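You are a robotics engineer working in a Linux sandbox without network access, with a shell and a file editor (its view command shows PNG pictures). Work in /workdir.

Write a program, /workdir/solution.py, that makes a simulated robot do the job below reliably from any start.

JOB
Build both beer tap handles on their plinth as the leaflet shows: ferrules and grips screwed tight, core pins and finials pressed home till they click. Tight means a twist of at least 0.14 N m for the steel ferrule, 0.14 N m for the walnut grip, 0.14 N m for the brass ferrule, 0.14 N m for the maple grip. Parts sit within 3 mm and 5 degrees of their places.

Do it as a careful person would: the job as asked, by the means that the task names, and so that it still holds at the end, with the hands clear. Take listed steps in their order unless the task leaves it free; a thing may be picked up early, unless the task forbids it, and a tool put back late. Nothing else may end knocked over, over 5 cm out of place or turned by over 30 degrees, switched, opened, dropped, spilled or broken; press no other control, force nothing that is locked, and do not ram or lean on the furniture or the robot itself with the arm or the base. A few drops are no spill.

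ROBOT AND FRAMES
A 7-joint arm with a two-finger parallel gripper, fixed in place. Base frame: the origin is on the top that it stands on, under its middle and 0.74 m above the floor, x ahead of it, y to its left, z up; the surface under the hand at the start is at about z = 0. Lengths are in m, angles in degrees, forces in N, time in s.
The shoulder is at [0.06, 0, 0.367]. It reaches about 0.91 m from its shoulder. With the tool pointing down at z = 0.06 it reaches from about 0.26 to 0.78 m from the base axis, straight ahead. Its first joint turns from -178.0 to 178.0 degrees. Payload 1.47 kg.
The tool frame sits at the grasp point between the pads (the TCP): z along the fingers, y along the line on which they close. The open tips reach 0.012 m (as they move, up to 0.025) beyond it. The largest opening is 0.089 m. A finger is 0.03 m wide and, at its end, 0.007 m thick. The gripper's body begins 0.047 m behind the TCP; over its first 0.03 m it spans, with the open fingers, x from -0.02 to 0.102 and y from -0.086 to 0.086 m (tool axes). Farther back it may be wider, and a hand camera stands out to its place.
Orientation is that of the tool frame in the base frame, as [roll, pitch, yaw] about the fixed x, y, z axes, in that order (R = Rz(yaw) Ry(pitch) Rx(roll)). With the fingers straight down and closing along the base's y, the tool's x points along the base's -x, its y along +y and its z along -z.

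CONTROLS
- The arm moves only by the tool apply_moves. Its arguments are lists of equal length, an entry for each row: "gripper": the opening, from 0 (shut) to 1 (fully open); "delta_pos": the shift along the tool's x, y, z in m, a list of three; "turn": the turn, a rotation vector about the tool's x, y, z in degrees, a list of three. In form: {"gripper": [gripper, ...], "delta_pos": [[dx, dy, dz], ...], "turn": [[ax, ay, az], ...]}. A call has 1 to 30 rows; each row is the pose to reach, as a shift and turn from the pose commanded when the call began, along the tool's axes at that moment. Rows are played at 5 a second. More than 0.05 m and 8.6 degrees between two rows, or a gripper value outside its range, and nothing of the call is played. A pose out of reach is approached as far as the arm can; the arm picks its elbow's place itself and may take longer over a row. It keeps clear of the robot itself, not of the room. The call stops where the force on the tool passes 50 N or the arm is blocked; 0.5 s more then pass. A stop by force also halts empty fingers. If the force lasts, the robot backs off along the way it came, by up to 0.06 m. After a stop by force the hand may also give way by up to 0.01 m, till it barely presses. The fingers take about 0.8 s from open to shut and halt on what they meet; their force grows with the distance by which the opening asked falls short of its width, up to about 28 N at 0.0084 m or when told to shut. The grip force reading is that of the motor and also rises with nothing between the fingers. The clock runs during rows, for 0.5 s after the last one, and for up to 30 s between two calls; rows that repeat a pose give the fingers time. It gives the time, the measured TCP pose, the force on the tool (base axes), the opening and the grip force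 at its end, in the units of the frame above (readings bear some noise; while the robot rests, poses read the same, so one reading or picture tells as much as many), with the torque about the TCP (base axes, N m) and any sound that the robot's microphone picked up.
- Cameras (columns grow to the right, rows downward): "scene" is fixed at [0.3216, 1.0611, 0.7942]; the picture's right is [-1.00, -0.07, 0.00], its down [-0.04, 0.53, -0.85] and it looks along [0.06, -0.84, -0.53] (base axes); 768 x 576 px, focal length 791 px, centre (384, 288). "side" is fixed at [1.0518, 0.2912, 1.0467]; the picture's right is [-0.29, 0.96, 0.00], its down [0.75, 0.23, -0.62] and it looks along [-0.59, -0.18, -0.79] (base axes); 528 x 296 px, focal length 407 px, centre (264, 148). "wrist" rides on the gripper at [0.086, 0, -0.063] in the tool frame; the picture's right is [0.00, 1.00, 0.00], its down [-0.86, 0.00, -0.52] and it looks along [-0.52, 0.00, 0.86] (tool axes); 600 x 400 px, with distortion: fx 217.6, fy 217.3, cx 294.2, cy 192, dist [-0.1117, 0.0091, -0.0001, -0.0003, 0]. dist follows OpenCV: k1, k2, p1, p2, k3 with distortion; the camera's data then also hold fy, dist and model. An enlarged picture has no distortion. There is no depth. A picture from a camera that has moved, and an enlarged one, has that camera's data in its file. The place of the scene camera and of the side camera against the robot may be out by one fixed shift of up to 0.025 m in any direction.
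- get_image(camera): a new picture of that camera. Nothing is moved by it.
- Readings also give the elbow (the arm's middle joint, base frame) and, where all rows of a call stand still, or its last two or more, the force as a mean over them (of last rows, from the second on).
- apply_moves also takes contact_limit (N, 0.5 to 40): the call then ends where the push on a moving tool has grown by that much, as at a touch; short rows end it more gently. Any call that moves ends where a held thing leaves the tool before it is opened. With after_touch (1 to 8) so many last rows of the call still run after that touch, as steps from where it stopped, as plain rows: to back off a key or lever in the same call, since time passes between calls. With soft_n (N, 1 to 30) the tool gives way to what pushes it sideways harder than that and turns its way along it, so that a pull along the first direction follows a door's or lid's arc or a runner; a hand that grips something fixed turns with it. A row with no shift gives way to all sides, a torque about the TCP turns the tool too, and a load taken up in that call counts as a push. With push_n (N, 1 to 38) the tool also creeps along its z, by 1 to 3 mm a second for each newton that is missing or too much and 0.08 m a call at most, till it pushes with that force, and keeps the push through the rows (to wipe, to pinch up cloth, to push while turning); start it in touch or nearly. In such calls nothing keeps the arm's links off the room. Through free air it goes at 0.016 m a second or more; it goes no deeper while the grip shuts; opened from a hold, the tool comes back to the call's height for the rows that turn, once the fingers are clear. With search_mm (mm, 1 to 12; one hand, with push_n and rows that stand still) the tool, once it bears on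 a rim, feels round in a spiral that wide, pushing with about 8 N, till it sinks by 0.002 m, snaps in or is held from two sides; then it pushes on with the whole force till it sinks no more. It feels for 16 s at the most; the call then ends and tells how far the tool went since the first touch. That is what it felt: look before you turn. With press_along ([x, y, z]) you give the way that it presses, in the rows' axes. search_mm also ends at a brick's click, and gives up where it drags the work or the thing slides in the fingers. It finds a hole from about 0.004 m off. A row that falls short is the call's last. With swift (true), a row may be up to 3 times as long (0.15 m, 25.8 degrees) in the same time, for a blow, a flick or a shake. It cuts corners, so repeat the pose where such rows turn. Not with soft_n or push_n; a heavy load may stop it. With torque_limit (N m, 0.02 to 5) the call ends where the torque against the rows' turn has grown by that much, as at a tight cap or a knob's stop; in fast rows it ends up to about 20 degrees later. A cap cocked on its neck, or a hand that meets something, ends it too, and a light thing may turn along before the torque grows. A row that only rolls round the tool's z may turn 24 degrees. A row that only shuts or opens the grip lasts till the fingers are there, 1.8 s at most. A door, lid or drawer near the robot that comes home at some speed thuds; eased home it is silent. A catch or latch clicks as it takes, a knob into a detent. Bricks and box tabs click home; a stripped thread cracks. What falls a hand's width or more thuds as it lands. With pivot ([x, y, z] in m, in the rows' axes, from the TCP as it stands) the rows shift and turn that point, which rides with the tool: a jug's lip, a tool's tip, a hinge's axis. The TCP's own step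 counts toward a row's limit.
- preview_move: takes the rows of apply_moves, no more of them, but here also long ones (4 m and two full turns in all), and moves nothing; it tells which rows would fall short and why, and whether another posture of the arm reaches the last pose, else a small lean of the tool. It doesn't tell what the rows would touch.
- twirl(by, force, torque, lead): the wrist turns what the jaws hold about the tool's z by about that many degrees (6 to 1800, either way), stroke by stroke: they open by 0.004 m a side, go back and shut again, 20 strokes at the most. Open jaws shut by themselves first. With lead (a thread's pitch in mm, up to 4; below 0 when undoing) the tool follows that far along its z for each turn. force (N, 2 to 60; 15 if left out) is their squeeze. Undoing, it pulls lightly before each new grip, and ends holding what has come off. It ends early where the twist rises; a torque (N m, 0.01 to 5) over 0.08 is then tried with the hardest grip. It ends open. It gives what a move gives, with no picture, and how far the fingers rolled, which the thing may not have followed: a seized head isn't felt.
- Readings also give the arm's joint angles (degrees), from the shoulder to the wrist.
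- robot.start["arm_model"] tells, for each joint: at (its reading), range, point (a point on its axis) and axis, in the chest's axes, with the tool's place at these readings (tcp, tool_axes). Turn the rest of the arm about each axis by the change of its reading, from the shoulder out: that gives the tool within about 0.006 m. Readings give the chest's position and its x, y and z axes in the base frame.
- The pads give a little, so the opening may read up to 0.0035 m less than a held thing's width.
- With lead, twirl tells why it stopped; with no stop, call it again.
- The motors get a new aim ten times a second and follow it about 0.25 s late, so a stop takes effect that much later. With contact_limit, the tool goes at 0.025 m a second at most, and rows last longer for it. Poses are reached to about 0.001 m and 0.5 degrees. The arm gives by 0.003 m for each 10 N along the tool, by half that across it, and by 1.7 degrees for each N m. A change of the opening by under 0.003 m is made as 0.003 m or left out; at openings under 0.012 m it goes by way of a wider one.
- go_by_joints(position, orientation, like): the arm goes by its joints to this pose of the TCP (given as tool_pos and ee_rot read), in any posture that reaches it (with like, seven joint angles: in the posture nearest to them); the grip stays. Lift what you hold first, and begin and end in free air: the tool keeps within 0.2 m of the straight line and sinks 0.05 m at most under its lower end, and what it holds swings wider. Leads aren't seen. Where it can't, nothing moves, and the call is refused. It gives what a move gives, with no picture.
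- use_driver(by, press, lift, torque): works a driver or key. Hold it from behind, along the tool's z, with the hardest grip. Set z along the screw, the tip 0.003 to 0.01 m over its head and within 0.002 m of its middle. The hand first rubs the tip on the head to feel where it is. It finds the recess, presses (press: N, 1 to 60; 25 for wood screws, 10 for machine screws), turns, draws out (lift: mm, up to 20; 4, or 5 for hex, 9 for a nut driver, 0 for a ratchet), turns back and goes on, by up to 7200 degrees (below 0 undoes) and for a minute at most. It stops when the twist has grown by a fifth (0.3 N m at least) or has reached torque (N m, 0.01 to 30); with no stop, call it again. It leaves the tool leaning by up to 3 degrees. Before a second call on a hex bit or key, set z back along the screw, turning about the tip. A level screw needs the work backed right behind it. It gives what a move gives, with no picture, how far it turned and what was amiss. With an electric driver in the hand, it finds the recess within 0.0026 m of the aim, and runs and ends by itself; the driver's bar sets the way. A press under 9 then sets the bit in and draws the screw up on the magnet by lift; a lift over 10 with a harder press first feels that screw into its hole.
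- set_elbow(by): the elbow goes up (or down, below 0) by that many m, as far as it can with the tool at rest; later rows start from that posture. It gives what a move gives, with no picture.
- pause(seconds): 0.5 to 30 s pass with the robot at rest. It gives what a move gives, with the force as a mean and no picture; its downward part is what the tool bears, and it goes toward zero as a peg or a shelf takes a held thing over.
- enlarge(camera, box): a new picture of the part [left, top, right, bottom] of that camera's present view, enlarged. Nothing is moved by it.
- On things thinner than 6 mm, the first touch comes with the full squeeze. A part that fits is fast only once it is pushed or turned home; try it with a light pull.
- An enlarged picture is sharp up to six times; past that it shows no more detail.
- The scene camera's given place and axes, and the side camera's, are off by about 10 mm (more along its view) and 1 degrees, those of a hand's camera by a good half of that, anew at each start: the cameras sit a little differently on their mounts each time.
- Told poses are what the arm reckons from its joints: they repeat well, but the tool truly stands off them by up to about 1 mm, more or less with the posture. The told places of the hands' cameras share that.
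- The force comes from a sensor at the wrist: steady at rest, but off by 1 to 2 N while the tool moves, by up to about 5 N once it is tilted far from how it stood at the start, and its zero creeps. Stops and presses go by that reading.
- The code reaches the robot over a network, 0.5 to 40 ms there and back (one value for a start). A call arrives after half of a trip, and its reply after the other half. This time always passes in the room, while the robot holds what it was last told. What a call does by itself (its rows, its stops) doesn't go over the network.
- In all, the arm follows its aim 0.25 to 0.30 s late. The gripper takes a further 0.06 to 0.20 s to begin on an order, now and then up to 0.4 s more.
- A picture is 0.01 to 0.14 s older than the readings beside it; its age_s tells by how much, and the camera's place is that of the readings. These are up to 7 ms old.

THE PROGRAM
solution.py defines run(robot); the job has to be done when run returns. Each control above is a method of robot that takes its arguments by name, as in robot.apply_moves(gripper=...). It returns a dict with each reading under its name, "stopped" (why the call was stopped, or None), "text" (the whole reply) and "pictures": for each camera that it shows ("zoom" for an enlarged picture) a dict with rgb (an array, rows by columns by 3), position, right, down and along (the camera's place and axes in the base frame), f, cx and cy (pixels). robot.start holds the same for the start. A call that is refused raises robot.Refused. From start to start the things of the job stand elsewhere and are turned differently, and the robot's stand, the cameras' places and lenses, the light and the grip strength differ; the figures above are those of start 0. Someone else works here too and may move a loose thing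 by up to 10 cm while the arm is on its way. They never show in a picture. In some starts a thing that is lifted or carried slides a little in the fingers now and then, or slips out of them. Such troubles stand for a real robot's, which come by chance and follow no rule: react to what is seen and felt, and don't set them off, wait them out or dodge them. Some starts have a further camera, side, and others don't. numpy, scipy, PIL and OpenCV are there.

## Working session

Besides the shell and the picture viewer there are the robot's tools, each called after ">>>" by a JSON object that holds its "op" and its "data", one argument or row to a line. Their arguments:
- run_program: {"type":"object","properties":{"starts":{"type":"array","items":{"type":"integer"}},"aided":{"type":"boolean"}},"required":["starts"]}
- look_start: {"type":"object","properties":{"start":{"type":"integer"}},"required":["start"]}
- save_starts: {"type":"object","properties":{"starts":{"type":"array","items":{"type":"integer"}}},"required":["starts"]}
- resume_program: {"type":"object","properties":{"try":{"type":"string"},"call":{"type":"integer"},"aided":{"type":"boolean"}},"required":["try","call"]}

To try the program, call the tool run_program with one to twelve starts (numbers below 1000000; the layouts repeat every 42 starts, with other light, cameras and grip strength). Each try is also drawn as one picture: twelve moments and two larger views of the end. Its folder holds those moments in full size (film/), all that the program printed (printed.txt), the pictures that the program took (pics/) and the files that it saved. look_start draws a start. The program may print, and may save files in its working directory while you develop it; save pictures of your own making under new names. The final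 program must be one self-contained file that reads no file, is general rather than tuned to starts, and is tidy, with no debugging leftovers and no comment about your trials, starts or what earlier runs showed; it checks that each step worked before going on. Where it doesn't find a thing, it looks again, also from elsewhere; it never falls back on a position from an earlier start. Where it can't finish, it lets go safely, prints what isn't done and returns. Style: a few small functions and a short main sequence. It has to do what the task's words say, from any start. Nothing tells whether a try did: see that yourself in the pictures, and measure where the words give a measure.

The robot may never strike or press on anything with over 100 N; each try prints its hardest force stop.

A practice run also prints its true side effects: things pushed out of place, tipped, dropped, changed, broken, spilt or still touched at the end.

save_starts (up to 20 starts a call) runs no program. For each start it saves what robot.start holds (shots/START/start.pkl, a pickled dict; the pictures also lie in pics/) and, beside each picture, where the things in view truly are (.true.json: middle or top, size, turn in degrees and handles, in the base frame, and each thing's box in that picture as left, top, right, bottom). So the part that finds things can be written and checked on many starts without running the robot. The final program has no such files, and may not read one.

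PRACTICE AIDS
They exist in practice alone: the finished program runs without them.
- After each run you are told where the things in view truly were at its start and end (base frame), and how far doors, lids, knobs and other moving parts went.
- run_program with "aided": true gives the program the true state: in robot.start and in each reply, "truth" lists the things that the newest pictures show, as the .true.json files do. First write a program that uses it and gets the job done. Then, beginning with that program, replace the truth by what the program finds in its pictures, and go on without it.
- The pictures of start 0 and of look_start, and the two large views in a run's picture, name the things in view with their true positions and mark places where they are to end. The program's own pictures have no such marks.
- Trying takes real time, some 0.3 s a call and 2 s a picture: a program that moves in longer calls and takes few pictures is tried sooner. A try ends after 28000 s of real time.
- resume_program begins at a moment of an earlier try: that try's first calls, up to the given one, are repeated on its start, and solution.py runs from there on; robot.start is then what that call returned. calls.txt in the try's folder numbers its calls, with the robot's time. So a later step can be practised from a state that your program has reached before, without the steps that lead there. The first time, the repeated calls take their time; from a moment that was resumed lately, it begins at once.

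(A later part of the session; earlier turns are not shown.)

```bash
cd /workdir && cat src/h_find.py src/i_parts.py src/j_stock.py
```

```text
# ---------------------------------------------------------------- finding the plinth, racks and leaflet

def best_poses(shape, views, rotations, places, blur, count=1, apart=0.05):
    """The best matches of a search that lie apart from each other, as (rotation, place)."""
    scores = search(shape, views, rotations, places, blur)
    best, found = scores.max(0), []
    for _ in range(count):
        j = best.argmax()
        rotation = rotations[scores[:, j].argmax()]
        found.append((rotation, places[j] + shape.rest(rotation) * Z))
        best[norm(places - places[j], axis=1) < apart] = -1
    return found


def fixture(name, shape, views, rotations, places, count=1):
    """The best fit of a thing that stands flat on the bench."""
    things = [Thing(name, shape, place, rotation, ON_BENCH)
              for rotation, place in best_poses(shape, views, rotations, places, 6 * MM, count)]
    for thing in things:
        fit([thing], views, [10, 10, 7, 7, 5, 5, 3, 3])
    return max(things, key=lambda thing: thing.score)


def plinth_and_mount(rough, views, depth):
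    """Fit both, supposing at first that the camera sits this much farther along its view than it is told."""
    plinth = Thing("plinth", PLINTH, rough.place, rough.rotation, ON_BENCH)
    views[0].mount[:] = [0, 0, 0, 0, 0, depth]
    fit([plinth], views, [4, 4, 3, 3, 2, 2, 1.5, 1.5], calibrate=True, astray=0.024)
    return plinth, views[0].mount.copy()


def find_plinth(job):
    """Find the plinth from high up, then measure it, and the hand camera's mount with it, from close by."""
    arm, scene = job.arm, job.arm.robot.start["pictures"]["scene"]
    aim = polar(scene["position"] - np.array(scene["along"]) * scene["position"][2] / scene["along"][2])[0]
    arm.opening = OPEN
    arm.move(*raised(arm.pose, 0.4))
    for bearing in aim + np.array([0, 15, -15]):
        go_to(job, [(from_polar(bearing, 0.37, 0.50), down(bearing, 9))])
        middle = from_polar(bearing, 0.34, 0)
        overview = [arm.picture(middle + side * level(bearing + 90), 0.3) for side in (-0.15, 0.15)]
        places = middle + grid(span(0.24, 0.007), span(0.33, 0.007), [0]) @ turn(Z, bearing).T
        plinth = fixture("plinth", PLINTH, overview, turn(Z, np.arange(0, 180, 5)), places, 5)
        views = look(job, plinth.place, 0.12, 3, 0.42)
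        plinth, arm.mount[:] = max((plinth_and_mount(plinth, views, depth) for depth in span(0.02, 0.01)),
                                   key=lambda pair: pair[0].score)
        if plinth.score > 0.4:
            if (plinth.place - SHOULDER) @ plinth.rotation[:, 1] < 0:
                plinth.rotation = plinth.rotation @ turn(Z, 180)
            job.things["plinth"] = plinth
            return overview, views
        arm.mount[:] = 0
    raise Trouble("the plinth was not found")


def find_fixtures(job, views):
    plinth = job.things["plinth"]
    places = grid(span(0.11, 0.008), span(0.11, 0.008), [0])
    turns = turn(Z, span(40, 4)) @ plinth.rotation
    for name, side in (("steel rack", -1), ("brass rack", 1)):
        job.things[name] = fixture(name, RACK, views, turns, plinth.at(places + [side * 0.24, 0, 0]), 3)
    leaflet = fixture("leaflet", LEAFLET, views, turns @ turn(X, -30), plinth.at(places + [0, 0.18, 0.005]), 3)
    job.things["leaflet"] = leaflet
    job.things["leaflet foot"] = Thing("leaflet foot", LEAFLET_FOOT, leaflet.place * [1, 1, 0], leaflet.rotation @ turn(X, 30))


def calibrate(job, views):
    """Close pictures of the plinth with the wrist rolled far to each side fix the camera's mount."""
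    plinth = job.things["plinth"]
    bearing, radius = polar(plinth.place)
    for roll in (-110, 0, 110):
        poses = [(from_polar(bearing, max(radius, 0.24), height), down(bearing + roll)) for height in (0.17, 0.22, 0.3, 0.36)]
        enter(job, [Route(0, [pose]) for pose in poses if job.room().gap(*pose, job.boxes()) > 0.029])
        views = views + [job.arm.picture(plinth.place + 0.02 * Z, 0.11)]
    fit([plinth], views, [4, 4, 3, 3, 2, 2] + [1.5] * 6 + [1] * 4, calibrate=True, astray=0.012)


def tell_studs(job, views):
    """The brass stud is the one whose disc has less blue in it."""
    studs = job.things["plinth"].at(np.outer([-1, 1], X) * STUD_OFFSET)
    disc = 0.011 * level(np.arange(0, 360, 20)) + 0.024 * Z
    blue = [np.median([view.read(view.tones, view.project(stud + disc))[:, 2] for view in views]) for stud in studs]
    job.studs = dict(zip(("brass", "steel"), studs[np.argsort(blue)]))


def survey_views(job, spread, lean):
    """Pictures of the whole work area, each piece of it from three sides."""
    views = []
    for u, v in ((-0.28, -0.17), (-0.28, 0.1), (0, 0.07), (0.28, 0.1), (0.28, -0.17), (0, -0.17)):
        bearing, radius = polar(job.things["plinth"].at(spread * np.array([u, v, 0])))
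        with contextlib.suppress(Trouble):
            views += look(job, from_polar(bearing, max(radius, 0.17), 0.015), 0.2 * spread, 3, 0.45, lean)
    return views


# ---------------------------------------------------------------- finding the parts

TUMBLING, STANDING = np.eye(6), np.eye(6)[3:]


def axes_round(tilts, step):
    """Rotations whose z has one of these tilts, about step degrees apart."""
    return np.array([frame_along(turn(Z, bearing) @ turn(Y, tilt) @ Z) for tilt in tilts
                     for bearing in np.linspace(0, 360, max(1, round(360 / step * np.sin(np.radians(tilt)))), False)])


def top_heights(job, points):
    """How high the bench, a rack or the plinth is at each point."""
    heights = np.zeros(len(points))
    for name, top in (("steel rack", 0.0135), ("brass rack", 0.0135), ("plinth", 0.022)):
        heights[job.things[name].covers(points * [1, 1, 0] + 0.01 * Z)] = top
    return heights


def resting_places(job, point, reach, step):
    """Places within reach of a point, at all heights at which a part may rest or lean there."""
    flat = grid(span(reach, step), span(reach, step), [0]) + point * [1, 1, 0]
    tops = top_heights(job, point + grid(span(reach + 0.025, 0.01), span(reach + 0.025, 0.01), [0]))
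    return np.concatenate([flat + z * Z for z in np.linspace(tops.min(), tops.max(), round(np.ptp(tops) / 0.007) + 1)])


def hole_seen(thing, views):
    """The attitude that lays the hole in the part's foot on a dark spot in the pictures, or None."""
    rotations = axes_round(range(60, 181, 8), 8)
    rings = np.multiply.outer([0.003, 0.0072], level(np.arange(0, 360, 30))) - thing.shape.length / 2 * Z
    points = thing.place + np.einsum("rij,abj->rabi", rotations, rings)
    total = np.zeros(len(rotations))
    for view in views:
        light, dark = np.quantile(view.read(view.tones, view.project(points))[..., 0], [0.75, 0.25], axis=2)
        total += (angle(rotations[:, :, 2], thing.place - view.eye) < 75) * (dark[:, 1] - light[:, 0] - 0.1)
    return rotations[total.argmax()] if total.max() > 0.25 else None


def measured(name, views, place, rotation, freedom):
    """The part fitted near this pose; a search in fine steps gets the fit off gleams and shadows."""
    thing = Thing(name, PARTS[name].shape, place, rotation, freedom)
    fit([thing], views, [3, 3, 2, 2])
    places = thing.place - thing.shape.rest(thing.rotation) * Z + grid(*[span(0.004, 0.001)] * 2, span(0.003, 0.0015))
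    thing.place = best_poses(thing.shape, views, [thing.rotation], places, 0.7 * MM)[0][1]
    fit([thing], views, [2, 2, 1.5, 1.5, 1, 1])
    return thing


def pose_from(job, name, views, point, reach, guesses=6):
    """The likeliest pose of a part that rests within reach of the point, in any attitude; upright if in doubt."""
    shape = PARTS[name].shape
    tilts = (0, 22, 45, 68, 90, 112, 135, 158, 180)[:1 if shape is BALL else 5 if shape.two_faced else 9]
    rotations, places = axes_round(tilts, min(15, 0.7 / shape.length)), resting_places(job, point, reach, 0.002)
    scores = search(shape, views, rotations, places, 1.3 * MM, 50)
    poses = [(places[j] + shape.rest(rotation) * Z, rotation) for j, rotation in zip(scores.argmax(1), rotations)]
    upright = measured(name, views, *poses[0], STANDING)
    if shape is BALL:
        rotation = hole_seen(upright, views)
        return upright if rotation is None else measured(name, views, upright.place, rotation, TUMBLING)
    best, things = scores.max(1), []
    while len(things) < guesses and best.max() > 0.7 * scores.max():
        i = best.argmax()
        best[angle(rotations[:, :, 2], rotations[i, :, 2]) < 21] = -1
        things.append(measured(name, views, *poses[i], TUMBLING))
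    other = max(things + [upright], key=lambda thing: thing.evidence)
    return other if other.evidence > upright.evidence + 8 + 0.1 * abs(upright.evidence) else upright


def colour_misfit(name, tones):
    """How unlike the part these tones (lightness against the surroundings, and colour) are; 1 is about normal."""
    colour = np.array(PARTS[name].colour)
    return np.sum(((tones - colour) / np.r_[0.35, 0.06 + 0.12 * norm(colour[1:]) * np.ones(2)]) ** 2, axis=-1)


def merit(job, thing, views):
    """How well both outline and colour fit.

    A standing pin has its foot hidden and mirrors the wood in all but its top; any straight edge is like a lying one.
    """
    ring, tones = level(np.arange(0, 360, 20))[:, :2], []
    spot, allowance = thing.place, 0
    if thing.shape is PIN:
        spot, allowance = (spot + 0.047 * Z, 0.15) if angle(thing.axis, Z) < 10 else (spot, -0.15)
    for view in views:
        pixel, size = view.project(spot), view.pixel_size(spot)
        inner, outer = (np.median(view.read(view.tones, pixel + ring * radius / size), axis=0)
                        for radius in (min(0.008, thing.shape.radius / 2 + 0.001), 0.03))
        tones.append(inner - job.grey - [outer[0], 0, 0])
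    return thing.score + allowance - 0.03 * colour_misfit(thing.name, np.median(tones, axis=0))


def open_ground(job, points):
    """Which points are on the bench and not taken up by the studs, the leaflet, the robot or a known part."""
    flat = points * [1, 1, 0]
    x, y, _ = ((flat - job.things["plinth"].place) @ job.things["plinth"].rotation).T
    free = (np.hypot(abs(x) - STUD_OFFSET, y) > 0.022) & (x < 0.52) & (y > -0.41) & (y < 0.32)
    free &= (norm(flat, axis=1) > 0.11) & ~job.things["leaflet foot"].covers(flat + MM * Z)
    for thing in (job.things[name] for name in PARTS if name in job.things):
        ends = thing.at(np.outer([-1, 1], Z) * max(thing.shape.length / 2 - 0.012, 0))
        free &= segment_distance(flat, *ends * [1, 1, 0]) > thing.shape.radius + 0.006
    return free


def median_of_seen(values):
    """The median over the first axis, of those values that are not nan."""
    middle = np.maximum(np.isfinite(values).sum(0, keepdims=True) - 1, 0) // 2
    return np.nan_to_num(np.take_along_axis(np.sort(values, axis=0), middle, axis=0)[0])


class Survey:
    """Maps of a piece of the bench: its tones, and how surely something small stands at each point.

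    A thing has edges that run all ways, and unlike a shadow it hides a different piece of the top from each view.
    """

    def __init__(self, job, views, middle, reach):
        steps = [span(half, 0.004) for half in reach]
        self.job, self.views, self.sheet = job, views, [len(row) for row in steps]
        self.points = middle * [1, 1, 0] + grid(*steps, [0]) @ job.things["plinth"].rotation.T
        self.points[:, 2] = top_heights(job, self.points)
        seen = np.array([self.sample(view) for view in views])
        looks = median_of_seen(seen)
        parallax = np.nansum(abs(seen[..., 4] - looks[:, 4]), axis=0) / (np.isfinite(seen[..., 4]).sum(0) + 0.5)
        self.tones, self.blob = looks[:, :3], looks[:, 3] * np.minimum(self.smooth(parallax) / 0.04, 1) ** 2

    def smooth(self, values):
        return ndimage.gaussian_filter(values.reshape(self.sheet), 1.5).ravel()

    def sample(self, view):
        """For each point: three tones and the curved edges just above it, and the fine detail right at it."""
        size = view.eye[2] / view.f
        fine, middling, coarse = (functools.partial(cv2.GaussianBlur, ksize=(0, 0), sigmaX=width / size)
                                  for width in (0.002, 0.008, 0.025))
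        clear = view.crests * norm(view.crests, axis=2, keepdims=True)
        curved = (middling(norm(clear, axis=2)) - norm(middling(clear), axis=2)) * np.float32(MM / size)
        tones, light = fine(view.tones), view.tones[..., 0]
        detail = view.read(tones[..., 0] - middling(light), view.project(self.points))
        tones[..., 0] -= coarse(light)
        pixels = view.project(self.points + 0.016 * Z)
        values = np.column_stack([view.read(np.dstack([tones, curved]), pixels), detail])
        return np.where(view.shows(pixels, 8)[:, None], values, np.float32("nan"))

    def spots(self, name, count=10):
        """Places where the part may be, the likeliest first."""
        shape, found = PARTS[name].shape, []
        tilts = (0,) if shape is BALL else (90,) if shape is PIN else (0, 90) if shape is GRIP else (0, 45, 90)
        values = self.blob * open_ground(self.job, self.points)
        values *= self.smooth(np.exp(-colour_misfit(name, self.tones - self.job.grey) / 4))
        highest = values.max()
        while len(found) < count and values.max() > 0.1 * highest:
            peak, height = self.points[values.argmax()], values.max() / highest
            values[norm(self.points - peak, axis=1) < 0.025] = 0
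            views = [view for view in self.views if view.shows(view.project(peak), 20)]
            views = sorted(views, key=lambda view: angle(view.eye - peak, Z))[:5]
            places = resting_places(self.job, peak, max(0.009, shape.length / 2 - 0.006), 0.003)
            scores = search(shape, views, axes_round(tilts, min(30, 1 / shape.length)), places, 2 * MM, 40).max(0)
            found.append((scores.max() + 0.1 * np.log(height), places[scores.argmax()] + 0.015 * Z))
        return [spot for _, spot in sorted(found, key=lambda pair: -pair[0])]


SEARCH_ORDER = ("steel pin", "brass pin", "red collar", "blue collar", "hop cone", "barrel", "walnut grip", "brass finial",
                "brass ferrule", "maple grip", "black collar", "white collar", "steel finial", "steel ferrule")
SURE, LIKELY = 0.4, 0.27


def inspect(job, name, spot):
    """Look closely at a spot; returns the part, or the missing one of like colour, that fits best there."""
    views = look(job, spot, 0.04 + PARTS[name].shape.length / 2, 3)
    names = [other for other in PARTS if other not in job.things and colour_misfit(other, PARTS[name].colour) < 6]
    things = [pose_from(job, other, views, spot, 0.016) for other in names]
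    for thing in things:
        taken = any(job.things[other].covers(thing.place) for other in PARTS if other in job.things)
        thing.merit = 0 if taken else merit(job, thing, views)
    return max(things, key=lambda thing: thing.merit)


def find_among(job, name, spots, enough):
    """Inspect spots till the part is surely found; failing that, settle for the best fit if it is good enough."""
    doubtful = []
    for spot in spots:
        with contextlib.suppress(Trouble):
            thing = inspect(job, name, spot)
            if thing.merit > SURE:
                job.things[thing.name] = thing
            elif thing.name == name and thing.merit > enough:
                doubtful.append(thing)
        if name in job.things:
            return
    if doubtful:
        job.things[name] = max(doubtful, key=lambda thing: thing.merit)


def take_stock(job, spread, lean):
    """Survey the bench, and find every part whose place is not known."""
    views = survey_views(job, spread, lean)
    find_fixtures(job, views)
    survey = Survey(job, views, job.things["plinth"].at(-0.05 * Y), (0.52 * spread, 0.35))
    job.grey = np.median(survey.tones[survey.blob > 0], axis=0) * [0, 1, 1]
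    for name in SEARCH_ORDER:
        if name not in job.things and PARTS[name].shape is PIN:
            racks = sorted(("steel", "brass"), key=lambda handle: handle != PARTS[name].handle)
            find_among(job, name, [job.things[rack + " rack"].at(PIN_HOLDER) for rack in racks], LIKELY)
        if name not in job.things:
            find_among(job, name, survey.spots(name)[:6], LIKELY)


def find(job, name):
    """Make sure that the part's place is known: look where it was left, then all over, then from elsewhere."""
    if name not in job.things and name in job.left_at:
        find_among(job, name, [job.left_at.pop(name)], LIKELY + 0.05)
    for spread, lean in ((1, 20), (1.3, 30)):
        if name not in job.things:
            take_stock(job, spread, lean)
    if name not in job.things:
        raise Trouble("it was not found")
    return job.things[name]
```

```bash
cd /workdir && cat src/k_grasp.py src/l_build.py
```

```text
# ---------------------------------------------------------------- taking a part and setting it down

SPARE, HOVER, LIFT = 0.016, 0.045, 0.03
Hold = collections.namedtuple("Hold", "held opening width fits")


def pitch_of(held):
    """The tilt of the hand at which the held thing is upright."""
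    return np.degrees(np.arctan2(held.axis[0], -held.axis[2]))


def setting_down(held, width):
    """Cost, tilt of the hand and height of the TCP with which to let go of a part: upright if possible, else lying."""
    shape, tilts = held.shape, np.arange(-25, 66, 2.5)
    rotations, boxes = down(0, tilts), hand_boxes(width + SPARE, width)
    leans = angle(rotations @ held.axis, Z)
    leans = np.minimum(leans, 180 - leans) if shape.two_faced else leans
    touching = shape.rest(rotations @ held.rotation) - rotations[:, 2] @ held.place
    lowest = 0.002 - np.min(rotations[:, 2] @ box_corners(boxes).T - np.repeat(boxes[:, 6], 8), axis=1)
    toppled = 4 + abs(leans - (100 if shape is BALL else 90)) / 15
    costs = np.where(leans < shape.lean, (leans / (shape.lean + 1)) ** 2, toppled) + (tilts / 100) ** 2
    costs += np.maximum(lowest - touching, 0) / 0.003
    best = costs.argmin()
    return costs[best], tilts[best], max(touching[best], lowest[best])


@functools.cache
def holds(name, upright):
    """For each attitude of the part in the hand, the ways to hold it so, with their costs."""
    shape, found = PARTS[name].shape, []
    attitudes = [(down(0, pitch).T, pitch) for pitch in np.arange(-180, 180, 7.5)] + [(turn(X, 90), None)]
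    for attitude, pitch in attitudes:
        width, waist = (shape.length, 0) if pitch is None else (2 * shape.radius, shape.waist)
        fits = pitch is not None and (-15 <= pitch <= 90 if shape is PIN else upright and -15 <= pitch <= 30)
        ways = []
        for aside, deep in grid(span(0.008, 0.004), [0.013, 0.009, 0.006, 0.003]):
            place = np.array([aside, 0, tip_reach(width) - deep]) - waist * attitude[:, 2]
            held = Thing(name, shape, place, attitude)
            cost = (abs(pitch) / 30 if fits else 1 + setting_down(held, width)[0]) + 50 * abs(aside) + 0.003 / deep
            if width + SPARE < OPEN and held.at(shape.point)[:, 2].min() > -0.033 and (fits or shape is not PIN):
                ways += [(cost + 30 * (SPARE - spare), Hold(held, width + spare, width, fits)) for spare in (SPARE, 0.008)]
        found.append((attitude, ways))
    return found


def awkwardness(place, rotation):
    lean, roll = lean_and_roll(place, rotation)
    return (norm(lean) / 90) ** 2 + 0.7 * (roll / 180) ** 2 + 3 * rotation[2, 1] ** 2


def grasp_frames(thing):
    """Frames of the part to plan in: with either end up if both are alike, and as if upright if it only leans."""
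    tilt = angle(thing.axis, Z)
    frame = turn(Z, heading(thing.axis)) @ turn(Y, tilt)
    for frame in [frame, frame @ turn(X, 180)][:1 + thing.shape.two_faced]:
        tilt = angle(frame[:, 2], Z)
        yield frame, tilt < 8, 0
        if 8 <= tilt < 35:
            yield np.eye(3), False, 2


def grasps(job, thing):
    """Routes to grip the part and lift it, the best first."""
    room, routes = job.room(thing.name), []
    for (frame, upright, doubt), spin in itertools.product(grasp_frames(thing), turn(Z, np.arange(0, 360, 12))):
        for attitude, ways in holds(thing.name, upright):
            rotation = frame @ spin @ attitude.T
            if rotation[2, 2] < -0.42 and rotation[2, 0] > -0.6 and abs(rotation[2, 1]) < 0.65:
                extra, path = doubt + awkwardness(thing.place, rotation), (-HOVER * rotation[:, 2], 0, LIFT * Z)
                for cost, hold in ways:
                    place = thing.place - rotation @ hold.held.place
                    routes.append(Route(cost + extra, [(place + shift, rotation) for shift in path], hold))
    return by_cost(routes, lambda route: crowding(room, route.poses, hand_boxes(*route.choice[1:3]), 0.007))


def holding(job):
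    return job.held is not None and job.arm.width > job.held.width - 0.005


def still_there(job, thing):
    """Whether a picture from where the hand is shows the part as it was measured."""
    seen = Thing(thing.name, thing.shape, thing.place, thing.rotation, STANDING[:2])
    fit([seen], [job.arm.picture(thing.place, 0.02 + thing.shape.length / 2)], [3, 3, 2, 2, 1.5, 1.5, 1])
    return seen.score > 0.25 and norm(seen.place - thing.place) < 0.003


def close_on(job, pose, hold):
    """Feel down to the pose, shut the fingers and check that they have the part."""
    arm, start = job.arm, job.arm.pose
    arm.grip(hold.opening)
    arm.move(*pose, step=0.003, contact_limit=4)
    if norm(arm.place - pose[0]) < 0.004:
        arm.grip(0)
    if arm.opening > 0 or not -0.005 < arm.width - hold.width < 0.003:
        arm.grip(hold.opening)
        arm.move(*start, step=0.02)
        raise Trouble("the fingers did not get it")
    job.held = copy.copy(hold.held)
    job.held.width = arm.width
    job.held.place = job.held.place + (pose[0] - arm.place) @ arm.rotation * [1, 0, 1]


def take(job, name):
    """Pick the part up; returns whether it is held so that it can be fitted."""
    arm, doubted = job.arm, []
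    while len(doubted) < 3:
        thing = find(job, name)
        arm.opening = 2 * thing.shape.radius + SPARE
        _, (hover, grasp, lifted), hold = enter(job, grasps(job, thing))
        job.left_at[name] = job.things.pop(name).place
        if still_there(job, thing) or any(norm(thing.place - place) < 0.003 for place in doubted):
            close_on(job, grasp, hold)
            arm.follow(line(arm.pose, lifted, 0.01) + line(lifted, (hover[0] + LIFT * Z, hover[1]), 0.025))
            return hold.fits
        doubted.append(thing.place)
    raise Trouble("it is not where it was seen")


def look_in_hand(job):
    """Measure how the part sits between the fingers, since it may have slid."""
    held, (place, rotation) = job.held, job.arm.pose
    if not holding(job):
        raise Trouble("it slipped out")
    middle, attitude = place + rotation @ held.place, rotation @ held.rotation
    views = [job.arm.picture(middle, 0.025 + held.shape.length / 2)]
    places = middle - held.shape.rest(attitude) * Z + grid(span(0.012, MM), [0], span(0.012, MM)) @ rotation.T
    turns = turn(rotation[:, 1], span(0 if held.shape is BALL else 21, 3)) @ attitude
    freedom = np.kron(np.eye(2), rotation.T)[[3, 5] if held.shape is BALL else [1, 3, 5]]
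    seen = Thing(held.name, held.shape, *best_poses(held.shape, views, turns, places, 0.6 * MM)[0][::-1], freedom)
    fit([seen], views, [1.5, 1.5, 1, 1, 0.7, 0.7])
    if seen.score > 0.45 and (norm(seen.place - middle) > 0.002 or angle(seen.axis, attitude[:, 2]) > 3):
        held.place, held.rotation = (seen.place - place) @ rotation, rotation.T @ seen.rotation
    return seen


def let_go(job):
    """Open the fingers and lift them clear."""
    arm = job.arm
    if job.held is not None:
        job.left_at[job.held.name] = np.minimum(arm.place + arm.rotation @ job.held.place, [9, 9, 0.025])
    job.held = None
    arm.grip(min(arm.width + SPARE, OPEN))
    arm.move(arm.place + 0.06 * Z, step=0.02)


def free_spots(job, room):
    """Places on the bare bench, in easy reach, with room for the hand all round."""
    spots = job.things["plinth"].at(grid(span(0.45, 0.03), np.arange(-0.33, 0.22, 0.03), [0]))
    radii = norm((spots - SHOULDER)[:, :2], axis=1)
    clear = cKDTree(room.points[:, :2]).query(spots[:, :2])[0]
    return spots[(radii > 0.3) & (radii < 0.62) & (clear > 0.055)]


def set_down(job):
    """Put the held part on a free spot, upright if the grip allows."""
    arm, room, held, routes = job.arm, job.room(), job.held, []
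    _, tilt, height = setting_down(held, arm.width)
    boxes = hand_boxes(arm.width + SPARE, arm.width)
    for spot, roll in itertools.product(free_spots(job, room), span(120, 30)):
        rotation = down(polar(spot)[0] + roll, tilt)
        place = spot - rotation @ held.place * [1, 1, 0] + height * Z
        cost = 2 * norm(spot - arm.place) + 3 * abs(polar(spot)[1] - 0.47) + (roll / 120) ** 2
        cost -= (rotation @ held.axis) @ level(polar(spot)[0])
        routes.append(Route(cost, [(place + 0.02 * Z, rotation), (place, rotation)]))
    route = enter(job, by_cost(routes, lambda route: crowding(room, route.poses, boxes, 0.02)))
    arm.move(route.poses[1][0] - MM * Z, step=0.002, contact_limit=3)
    let_go(job)


# ---------------------------------------------------------------- fitting a part to its handle

TWIST = 0.22


def on_axis(job, part, foot):
    """Where the part's middle is when its foot is at this height on the handle."""
    return job.studs[part.handle] + (foot + part.shape.length / 2) * Z


def below(job, part):
    return [PARTS[name] for name in job.mounted if PARTS[name].handle == part.handle]


def handle_top(job, part):
    return max([STUD_TOP] + [other.home + other.shape.length for other in below(job, part)])


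def holding_at(job, part, held, foot, yaw):
    """The tool pose that has the held part upright on the handle's axis, its foot at this height."""
    rotation = down(yaw, pitch_of(held))
    return on_axis(job, part, foot) - rotation @ held.place, rotation


def held_foot(job):
    return (job.arm.place + job.arm.rotation @ job.held.place)[2] - job.held.shape.length / 2


def enter_handle(job, part, held, feet):
    """Go to the first of these heights over the handle, turned so that there is room at all of them; returns the yaw."""
    room = job.room(part.name, "plinth", *(other.name for other in below(job, part)))
    boxes, bearing = hand_boxes(2 * part.shape.radius + SPARE, 2 * part.shape.radius), polar(job.studs[part.handle])[0]
    routes = [Route((roll / 150) ** 2, [holding_at(job, part, held, foot, bearing + roll) for foot in feet], bearing + roll)
              for roll in span(165, 15)]
    return enter(job, by_cost(routes, lambda route: crowding(room, route.poses, boxes, 0.02))).choice


def seat(job, part):
    """Thread the held part onto the stud or pin, or into the bore, and lower it as far as it slides."""
    arm, top = job.arm, handle_top(job, part)
    rests = part.home + part.travel
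    lowest = max(rests, top - 0.042 - job.held.place[2] - part.shape.length / 2)
    yaw = enter_handle(job, part, job.held, [top + 0.015, lowest])
    look_in_hand(job)
    arm.move(*holding_at(job, part, job.held, top + 0.005, yaw))
    arm.move(*holding_at(job, part, job.held, top - 0.007, yaw), step=0.0015, contact_limit=3)
    if held_foot(job) > top - 0.004:
        arm.follow([arm.pose] * 2, push_n=4, search_mm=5, press_along=(-Z @ arm.rotation).tolist())
    if held_foot(job) > top - 0.004:
        raise Trouble("it does not go on")
    job.things[part.name] = Thing(part.name, part.shape, on_axis(job, part, rests), np.eye(3))
    arm.move(*holding_at(job, part, job.held, held_foot(job), yaw))
    arm.move(*holding_at(job, part, job.held, lowest, yaw), step=0.002 if lowest > top - 0.02 else 0.004, contact_limit=4)


def regrip(job, part, foot):
    """Grip the part that is on the handle, with the fingers round the handle's axis."""
    shape = part.shape
    width, deep = 2 * shape.radius, min(0.013, shape.waist + shape.length / 2 - 0.004)
    held = Thing(part.name, shape, (tip_reach(width) - deep + shape.waist) * Z, down(0).T)
    job.arm.opening = width + SPARE
    yaw = enter_handle(job, part, held, [max(foot + HOVER, handle_top(job, part) + 0.01), foot])
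    close_on(job, holding_at(job, part, held, foot, yaw), Hold(held, width + SPARE, width, True))


def screw(job, part):
    """Turn the gripped part till the twist is well over what counts as tight."""
    arm = job.arm
    job.held = None
    for _ in range(4):
        stopped = arm.call("twirl", by=1800, force=15, torque=TWIST, lead=1.5)["stopped"]
        arm.opening = arm.width
        if stopped:
            break
    if "twist" not in str(stopped):
        raise Trouble("it does not come tight")


def press(job, part):
    """Push the gripped part down in small steps, each put back on the handle's axis, till it clicks; then ease off."""
    arm, push = job.arm, 0
    yaw, idle = heading(arm.rotation[:, 1]) + 90, arm.state["force"][2]

    def step(rise):
        return arm.move(*holding_at(job, part, job.held, held_foot(job) + rise, yaw))["force"][2] - idle

    for _ in range(20):
        if not arm.clicks and push < 34 and held_foot(job) > part.home - 0.006:
            push = step(-1.2 * MM)
    for _ in range(8):
        if push > 1.5:
            push = step(min(0.3 * push, 2) * MM)
    step(0)
    if not arm.clicks:
        raise Trouble("it did not click")


def seen_on_handle(job, part):
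    """The part as pictures show it on the handle, or None."""
    home, shape = on_axis(job, part, part.home), part.shape
    views = look(job, home, 0.03 + shape.length / 2, 3, home[2] + 0.25, 35)
    rises = np.arange(-0.002, handle_top(job, part) - part.home + 0.003, 0.0015)
    places = home - shape.length / 2 * Z + grid(span(0.0045, 0.0015), span(0.0045, 0.0015), rises)
    thing = measured(part.name, views, best_poses(shape, views, [np.eye(3)], places, MM)[0][1], np.eye(3), STANDING)
    thing.merit = merit(job, thing, views)
    return thing if thing.merit > 0.2 else None


def fetch(job, part):
    """End with the part in the hand, its foot pointing away from it; a lying part is stood up first."""
    for _ in range(6):
        if take(job, part.name):
            return
        set_down(job)
    raise Trouble("it does not stand up")


def fasten(job, part):
    if part.fixing == "screw":
        screw(job, part)
    elif part.fixing == "press":
        press(job, part)
    job.fastened.add(part.name)


def free_hand(job, part):
    """After trouble: set down a part that is still carried, and let go of one that is on the handle."""
    if holding(job) and part.name not in job.things:
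        with contextlib.suppress(Trouble):
            return set_down(job)
    let_go(job)


def put_on(job, part):
    """Bring the part from the bench onto its handle; it ends gripped so that it can be fastened."""
    job.fastened.discard(part.name)
    fetch(job, part)
    job.arm.clicks = 0
    seat(job, part)
    if part.fixing == "screw":
        let_go(job)
        regrip(job, part, part.home + part.travel)


def mount(job, part):
    """Put the part on its handle, and go on till pictures show it in its place."""
    seen = None
    for _ in range(6):
        try:
            if seen:
                regrip(job, part, seen.place[2] - part.shape.length / 2)
            else:
                put_on(job, part)
            fasten(job, part)
            let_go(job)
        except Trouble as trouble:
            print(f"{part.name}: {trouble}; trying again")
            free_hand(job, part)
        seen = seen_on_handle(job, part)
        job.things.pop(part.name, None)
        if seen:
            job.things[part.name] = seen
            if part.name in job.fastened and norm(seen.place - on_axis(job, part, part.home)) < 0.0025:
                return job.mounted.append(part.name)
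    raise Trouble(f"the {part.name} could not be fitted")


def run(robot):
    job = Job(robot)
    try:
        overview, views = find_plinth(job)
        find_fixtures(job, overview + views)
        calibrate(job, views)
        tell_studs(job, views)
        take_stock(job, 1, 20)
        for part in PARTS.values():
            mount(job, part)
        print("Both tap handles are built.")
    except (Trouble, robot.Refused) as trouble:
        print(f"Stopped: {trouble}. Not done:", ", ".join(name for name in PARTS if name not in job.mounted))
    with contextlib.suppress(Trouble):
        job.arm.move(*raised(job.arm.pose, 0.35))
```

```bash
cd /workdir && cat dev/trace.py dev/lib.py dev/ed.py dev/mk.sh dev/h1.py dev/k3.py dev/m2.py; ls runs | tail -30
```

```text
# ---- dev only: log calls and pictures
import pickle, time, os, sys, traceback
_LOG=open('log.txt','w'); _EV=open('events.txt','w'); _TRUTH={}; _N=[0]; _T0=time.process_time(); _JOB=[None]; _CLK=[0]
_TN={'steel pin':'steel core pin','brass pin':'brass core pin','barrel':'wooden barrel','hop cone':'wooden hop cone'}
np.set_printoptions(precision=4,suppress=True,linewidth=200)
def say(*a): print(*a,file=_LOG,flush=True)
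def ev(*a): say('##',*a); print(_N[0],*a,file=_EV,flush=True)
def _stack():
    f,o=sys._getframe(2),[]
    while f:
        if f.f_code.co_name in _NAMES: o.append(f.f_code.co_name)
        f=f.f_back
    return o
_NAMES={'find_plinth','calibrate','survey_views','inspect','still_there','look_in_hand','seen_on_handle','close_on','take','set_down','seat','screw','press','let_go','regrip','look','aim','final_check','nudge','tighten','centre'}
class Spy:
    def __init__(s,r): s.r=r; s.start=r.start; s.Refused=r.Refused; s.note(r.start); s.last=r.start
    def note(s,r):
        for t in r.get('truth') or []: _TRUTH[t['name']]=t
    def __getattr__(s,c):
        def f(**k):
            _N[0]+=1; st=_stack(); tag='/'.join(x for x in st[::-1] if x!='look' or c!='enlarge')
            try: r=getattr(s.r,c)(**k)
            except s.Refused as e: ev(tag,c,'REFUSED',str(e)[:150]); raise
            s.note(r)
            extra=[l for l in r['text'].split('\n') if l.split(':')[0] not in("joints allow a turn about the tool's z of",'stops so far','mean force','clock','tool_pos','ee_rot','force','ft_torque','grip_width','grasp_force','joint angles','elbow','chest position','chest axes') and not l.startswith('truth')]
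            extra=' ; '.join(extra).replace('the force on the tool changed by as much as was asked','contact').split('; the commanded')[0][:300]
            if c=='enlarge':
                j=_JOB[0]; pic=r['pictures']['zoom']
                rec=dict(tag=tag,n=_N[0],pic=dict(pic,rgb=cv2.imencode('.png',pic['rgb'])[1]),state={a:b for a,b in s.last.items() if a in('tool_pos','ee_rot','grip_width')},truth=r.get('truth'),mount=j.arm.mount.copy(),things={n:(t.place,t.rotation) for n,t in j.things.items()},held=j.held and (j.held.name,j.held.place,j.held.rotation),mounted=list(j.mounted),grey=j.grey,studs=j.studs)
                with open('pics.pkl','ab') as fh: pickle.dump(rec,fh)
                say(_N[0],'enlarge',tag)
            elif c=='preview_move':
                if r.get('would fall short'): say(_N[0],tag,'PREVIEW',r['would fall short'][:200])
            else:
                s.last=r; _CLK[0]=r['clock']
                say(_N[0],tag,c.replace('apply_moves','mv%d'%len(k.get('gripper',[]))),{a:b for a,b in k.items() if a not in('gripper','delta_pos','turn','press_along','position','like','orientation')} or '','t',r['clock'],r['tool_pos'],r['ee_rot'],'F',r['force'],'Tz',r['ft_torque'][2],'q',np.round(r['joint angles']).astype(int).tolist(),'w',r['grip_width'],'|',extra)
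                if 'passed its limit' in extra or 'blocked' in extra or 'thud' in extra or 'crack' in extra or 'left' in extra or 'leant' in extra or 'search_mm' in k or ('short' in extra and 'look' not in st): ev('  !',tag,c,'search' if 'search_mm' in k else '',extra[:170])
            return r
        return f
def _err(t):
    u=_TRUTH.get(_TN.get(t.name,t.name))
    return f"{t.name} at {np.round(t.place*1000,1)} tilt {angle(t.axis,Z):.0f} sc {t.score:.2f} m {getattr(t,'merit',0):.2f}"+(f" err {np.round((t.place-u['centre'])*1000,1)} tt {u['tilt']}" if u else '')
def _wrap(name,show):
    g=globals()
    if name not in g: return
    f=g[name]
    def w(*a,**k):
        try: r=f(*a,**k)
        except Trouble as e: ev('TROUBLE in',name,e); raise
        s=show(r,*a,**k)
        if s: ev(s)
        return r
    g[name]=w
def _route(r,job,*a):
    if isinstance(r.choice,Hold):
        h=r.choice; p,R=r.poses[1]
        return f'grasp {h.held.name} cost {r.cost:.1f} fits {int(h.fits)} pitch {pitch_of(h.held):.0f} w {h.width*1000:.0f}+{(h.opening-h.width)*1000:.0f} tilt {np.degrees(np.arcsin(R[2,0])):.0f} side {np.degrees(np.arcsin(R[2,1])):.0f} roll {lean_and_roll(p,R)[1]:.0f} in hand {np.round(h.held.place*1000)}'
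_wrap('inspect',lambda r,job,n,spot:f'inspect {n}: '+_err(r))
_wrap('enter',_route)
_wrap('still_there',lambda r,job,t:None if r else 'NOT still there '+t.name)
_wrap('close_on',lambda r,job,p,h:None)
_wrap('take_stock',lambda r,job,*a:f'stock taken t={_CLK[0]} missing {[n for n in PARTS if n not in job.things]}')
_wrap('tell_studs',lambda r,job,v:f'studs {job.studs} mount {job.arm.mount}')
_wrap('set_down',lambda r,job:f'set down {job.left_at and list(job.left_at.values())[-1]} tool {job.arm.state["ee_rot"]}')
_wrap('seat',lambda r,job,p:f'seated {p.name} foot {held_foot(job)*1000:.1f}')
def _inhand(r,job):
    p,R=job.arm.pose; u=_TRUTH.get(_TN.get(r.name,r.name)); b=_HELD[0]
    return f'in hand {r.name} sc {r.score:.2f} moved {np.round(((r.place-p)@R-b[0])*1000,1)} turned {angle(r.axis@R,b[1]):.1f}'+(f" true {np.round(((u['centre']-p)@R-b[0])*1000,1)} tt {u['tilt']}" if u else '')
_HELD=[0]; _lih=look_in_hand
def look_in_hand(job): _HELD[0]=job.held.place,job.held.axis; return _lih(job)
_wrap('look_in_hand',_inhand)
_wrap('screw',lambda r,job,p:f'screwed z {job.arm.place[2]*1000:.1f}')
_wrap('press',lambda r,job,p:f'pressed foot {held_foot(job)*1000:.1f}')
_wrap('seen_on_handle',lambda r,job,p:'NOT seen on handle' if r is None else f'on handle off {np.round((r.place-on_axis(job,p,p.home))*1000,1)} '+_err(r))
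_wrap('mount',lambda r,job,p:f'DONE {p.name} t={_CLK[0]}')
_Job=Job
def Job(robot): _JOB[0]=_Job(robot); return _JOB[0]
_run=run
def run(robot):
    try: _run(Spy(robot))
    except Exception: ev('CRASH',traceback.format_exc()); print('CRASH')
    import resource; ev('END mem',resource.getrusage(0).ru_maxrss//1000,'cpu',round(time.process_time()-_T0),'t',_CLK[0])
import sys,glob,os; sys.path[:0]=['/workdir','/workdir/dev']
exec(compile(''.join(open(f).read() for f in sorted(glob.glob('/workdir/src/[a-z]_*.py'))),'/workdir/v/all.py','exec'))
open('/workdir/v/all.py','w').write(''.join(open(f).read() for f in sorted(glob.glob('/workdir/src/[a-z]_*.py'))))
from data import load,pics
from mont import mont
import pickle,time
np.set_printoptions(precision=4,suppress=True,linewidth=200)
def mkviews(L,mount,tags):
    V=[]
    for l in L:
        if l['tag'] in tags and 'dist' not in l['pic']:
            v=View(l['pic'],mount); v.rgb=l['pic']['rgb']; v.l=l; V.append(v)
    return V
def draw(v,things,slip=np.zeros(2),s=2,crop=None,txt=''):
    im=cv2.resize(v.rgb[...,::-1],None,fx=s,fy=s,interpolation=cv2.INTER_CUBIC)
    for t in things:
        p,n,sil=v.outline(t.shape,t.rotation,t.place)
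        for (x,y),q in zip((v.project(p)+slip*v.f+.5)*s-.5,sil):
            if abs(x)<1e4 and abs(y)<1e4: cv2.circle(im,(int(x*8),int(y*8)),8 if s>1.2 else 4,(0,255,0) if q else (255,0,255),-1,cv2.LINE_AA,3)
    if crop:
        c=(v.project(things[0].place)+.5)*s; h=crop/v.pixel_size(things[0].place)*s
        im=cv2.warpAffine(im,np.array([[200/h,0,200-c[0]*200/h],[0,200/h,200-c[1]*200/h]]),(400,400))
    cv2.putText(im,txt,(4,16),0,.55,(0,255,255),1,cv2.LINE_AA)
    return im
RUNS=['013_start5','015_start15','015_start27']+[f'016_start{i}' for i in (0,1,6,7,13,21,28,29)]
def state(run): return pickle.load(open(f'/workdir/runs/{run}/state.pkl','rb'))
SH={'steel ferrule':FERRULE,'brass ferrule':FERRULE,'walnut grip':GRIP,'maple grip':GRIP,'steel core pin':PIN,'brass core pin':PIN,'red collar':WIDE_COLLAR,'black collar':WIDE_COLLAR,'white collar':SLIM_COLLAR,'blue collar':SLIM_COLLAR,'wooden barrel':BARREL,'wooden hop cone':HOP_CONE,'steel finial':BALL,'brass finial':ACORN}

TN={'steel pin':'steel core pin','brass pin':'brass core pin','barrel':'wooden barrel','hop cone':'wooden hop cone'}
tn=lambda n:TN.get(n,n)
class FakeJob(Job):
    def __init__(s,things):
        s.held=None; s.grey=np.zeros(3); s.built=[]
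        sh={'stand':STAND,'plinth':PLINTH,'steel rack':RACK,'brass rack':RACK,'leaflet':LEAFLET,'leaflet foot':LEAFLET_FOOT}
        s.things={n:Thing(n,sh[n] if n in sh else PARTS[n].shape,*v) for n,v in things.items()}
def sub(f,a,b):
    f='/workdir/src/'+f+'.py'; s=open(f).read(); assert s.count(a)==1,(f,a,s.count(a)); open(f,'w').write(s.replace(a,b))
def fn(f,name,new):
    "replace a top-level function"
    import re
    f='/workdir/src/'+f+'.py'; s=open(f).read()
    m=re.search(r'^(@[^\n]*\n)?def '+name+r'\(.*?(?=\n\n\n\S|\n\Z)',s,re.S|re.M); assert m,(f,name)
    open(f,'w').write(s[:m.start()]+new.strip('\n')+s[m.end():] if new.strip() else s[:m.start()]+s[m.end()+3:])
cd /workdir; cat src/[a-z]_*.py dev/trace.py > solution.py; python3 -c "import ast;ast.parse(open('solution.py').read())" && wc -l solution.py
from lib import *
from multiprocessing import Pool
def desc(r):
    h=r.choice; p,R=r.poses[1]; lean,roll=lean_and_roll(p,R)
    c,t,z=setting_down(h.held,h.width)
    return f'cost {r.cost:.2f} fits {int(h.fits)} pitch {pitch_of(h.held):.0f} w {h.width*1000:.0f}+{(h.opening-h.width)*1000:.0f} tilt {np.degrees(np.arcsin(R[2,0])):.0f} side {np.degrees(np.arcsin(R[2,1])):.0f} roll {roll:.0f} place {np.round(h.held.place*1000)}'+('' if h.fits else f' down: c {c:.2f} t {t} z {z*1000:.0f}')
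def one(run):
    job=FakeJob(pickle.load(open(f'runs/{run}/scene.pkl','rb'))); out=[]
    for n in PARTS:
        t0=time.process_time(); t=job.things[n]; r=next(grasps(job,t),None)
        if r is None or r.cost>1.0: out.append(f'{run[4:]:8} {n:14} tilt {angle(t.axis,Z):3.0f} r {polar(t.place)[1]:.2f} {time.process_time()-t0:.1f}s '+(desc(r) if r else 'NONE'))
        del job.things[n]
    return '\n'.join(out)
if __name__=='__main__':
    for o in Pool(2).imap(one,sys.argv[1:] or RUNS): print(o,flush=True)
from lib import *
L=pics('017_start9'); l=[x for x in L if x['n']>270][0]
job=FakeJob({n:v for n,v in l['things'].items()})
class A:
    opening=OPEN
    own_posture=Arm.own_posture
    def set(s,p): s.pose=p; s.place,s.rotation=p; s.joints=posture(*p)
job.arm=A()
P=lambda b,r,z,t,roll:(from_polar(b,r,z),down(b+roll,t))
job.arm.set(P(-1,.59,.32,-5,0))
for g in [(-73,.32,.31,4,0),(-70,.25,.2,-15,130),(-75,.49,.15,65,30)]:
    t=time.time(); w=way_to(job,[P(*g)]); print(g,w and (len(w[0]),[p[0][0] for p in w[1]],len(w[2])),time.time()-t)
    room=job.room(); print(room.gap(*P(*g),job.boxes()),room.gap(*job.arm.pose,job.boxes()))
print({n:(t.place,heading(t.rotation[:,0])) for n,t in job.things.items() if n not in PARTS})
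from lib import *
ims=[]
class A:
    def picture(s,*a): return s.v
class J: arm=A()
for r in sys.argv[1:]:
    for l in pics(r):
        if 'look_in_hand' in l['tag']:
            v=J.arm.v=mkviews([l],l['mount'].copy(),[l['tag']])[0]
            n,p,R=l['held']; P=np.array(l['state']['tool_pos']); Q=Rotation.from_euler('xyz',l['state']['ee_rot'],degrees=True).as_matrix()
            J.arm.pose=P,Q; J.held=Thing(n,PARTS[n].shape,p,R); J.held.width=J.arm.width=0.02
            t0=time.time(); t=look_in_hand(J)
            T=[u for u in l['truth'] or [] if u['name']==tn(n)]
            print(r,l['n'],n,round(t.score,2),'moved',np.round((t.place-P-Q@p)@Q*1000,1),'tilt',round(angle(t.axis,Q@R[:,2]),1),'true',T and (np.round((T[0]['centre']-P-Q@p)@Q*1000,1),T[0]['tilt']),round(time.time()-t0,2))
            ims.append(cv2.resize(draw(v,[t],s=1,txt=f"{n} {l['n']}"),(330,220)))
while len(ims)%5: ims.append(ims[0]*0)
cv2.imwrite('v/a.png',np.vstack([np.hstack(ims[i:i+5]) for i in range(0,len(ims),5)]))
014_start12
014_start15
014_start23
014_start27
014_start28
014_start6
014_start7
015_start15
015_start27
016_start0
016_start1
016_start13
016_start21
016_start28
016_start29
016_start6
016_start7
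017_start0
017_start9
018_start9
019_start9
020_start9
021_start0
021_start9
022_start0
022_start1
022_start13
022_start15
022_start6
022_start9
```

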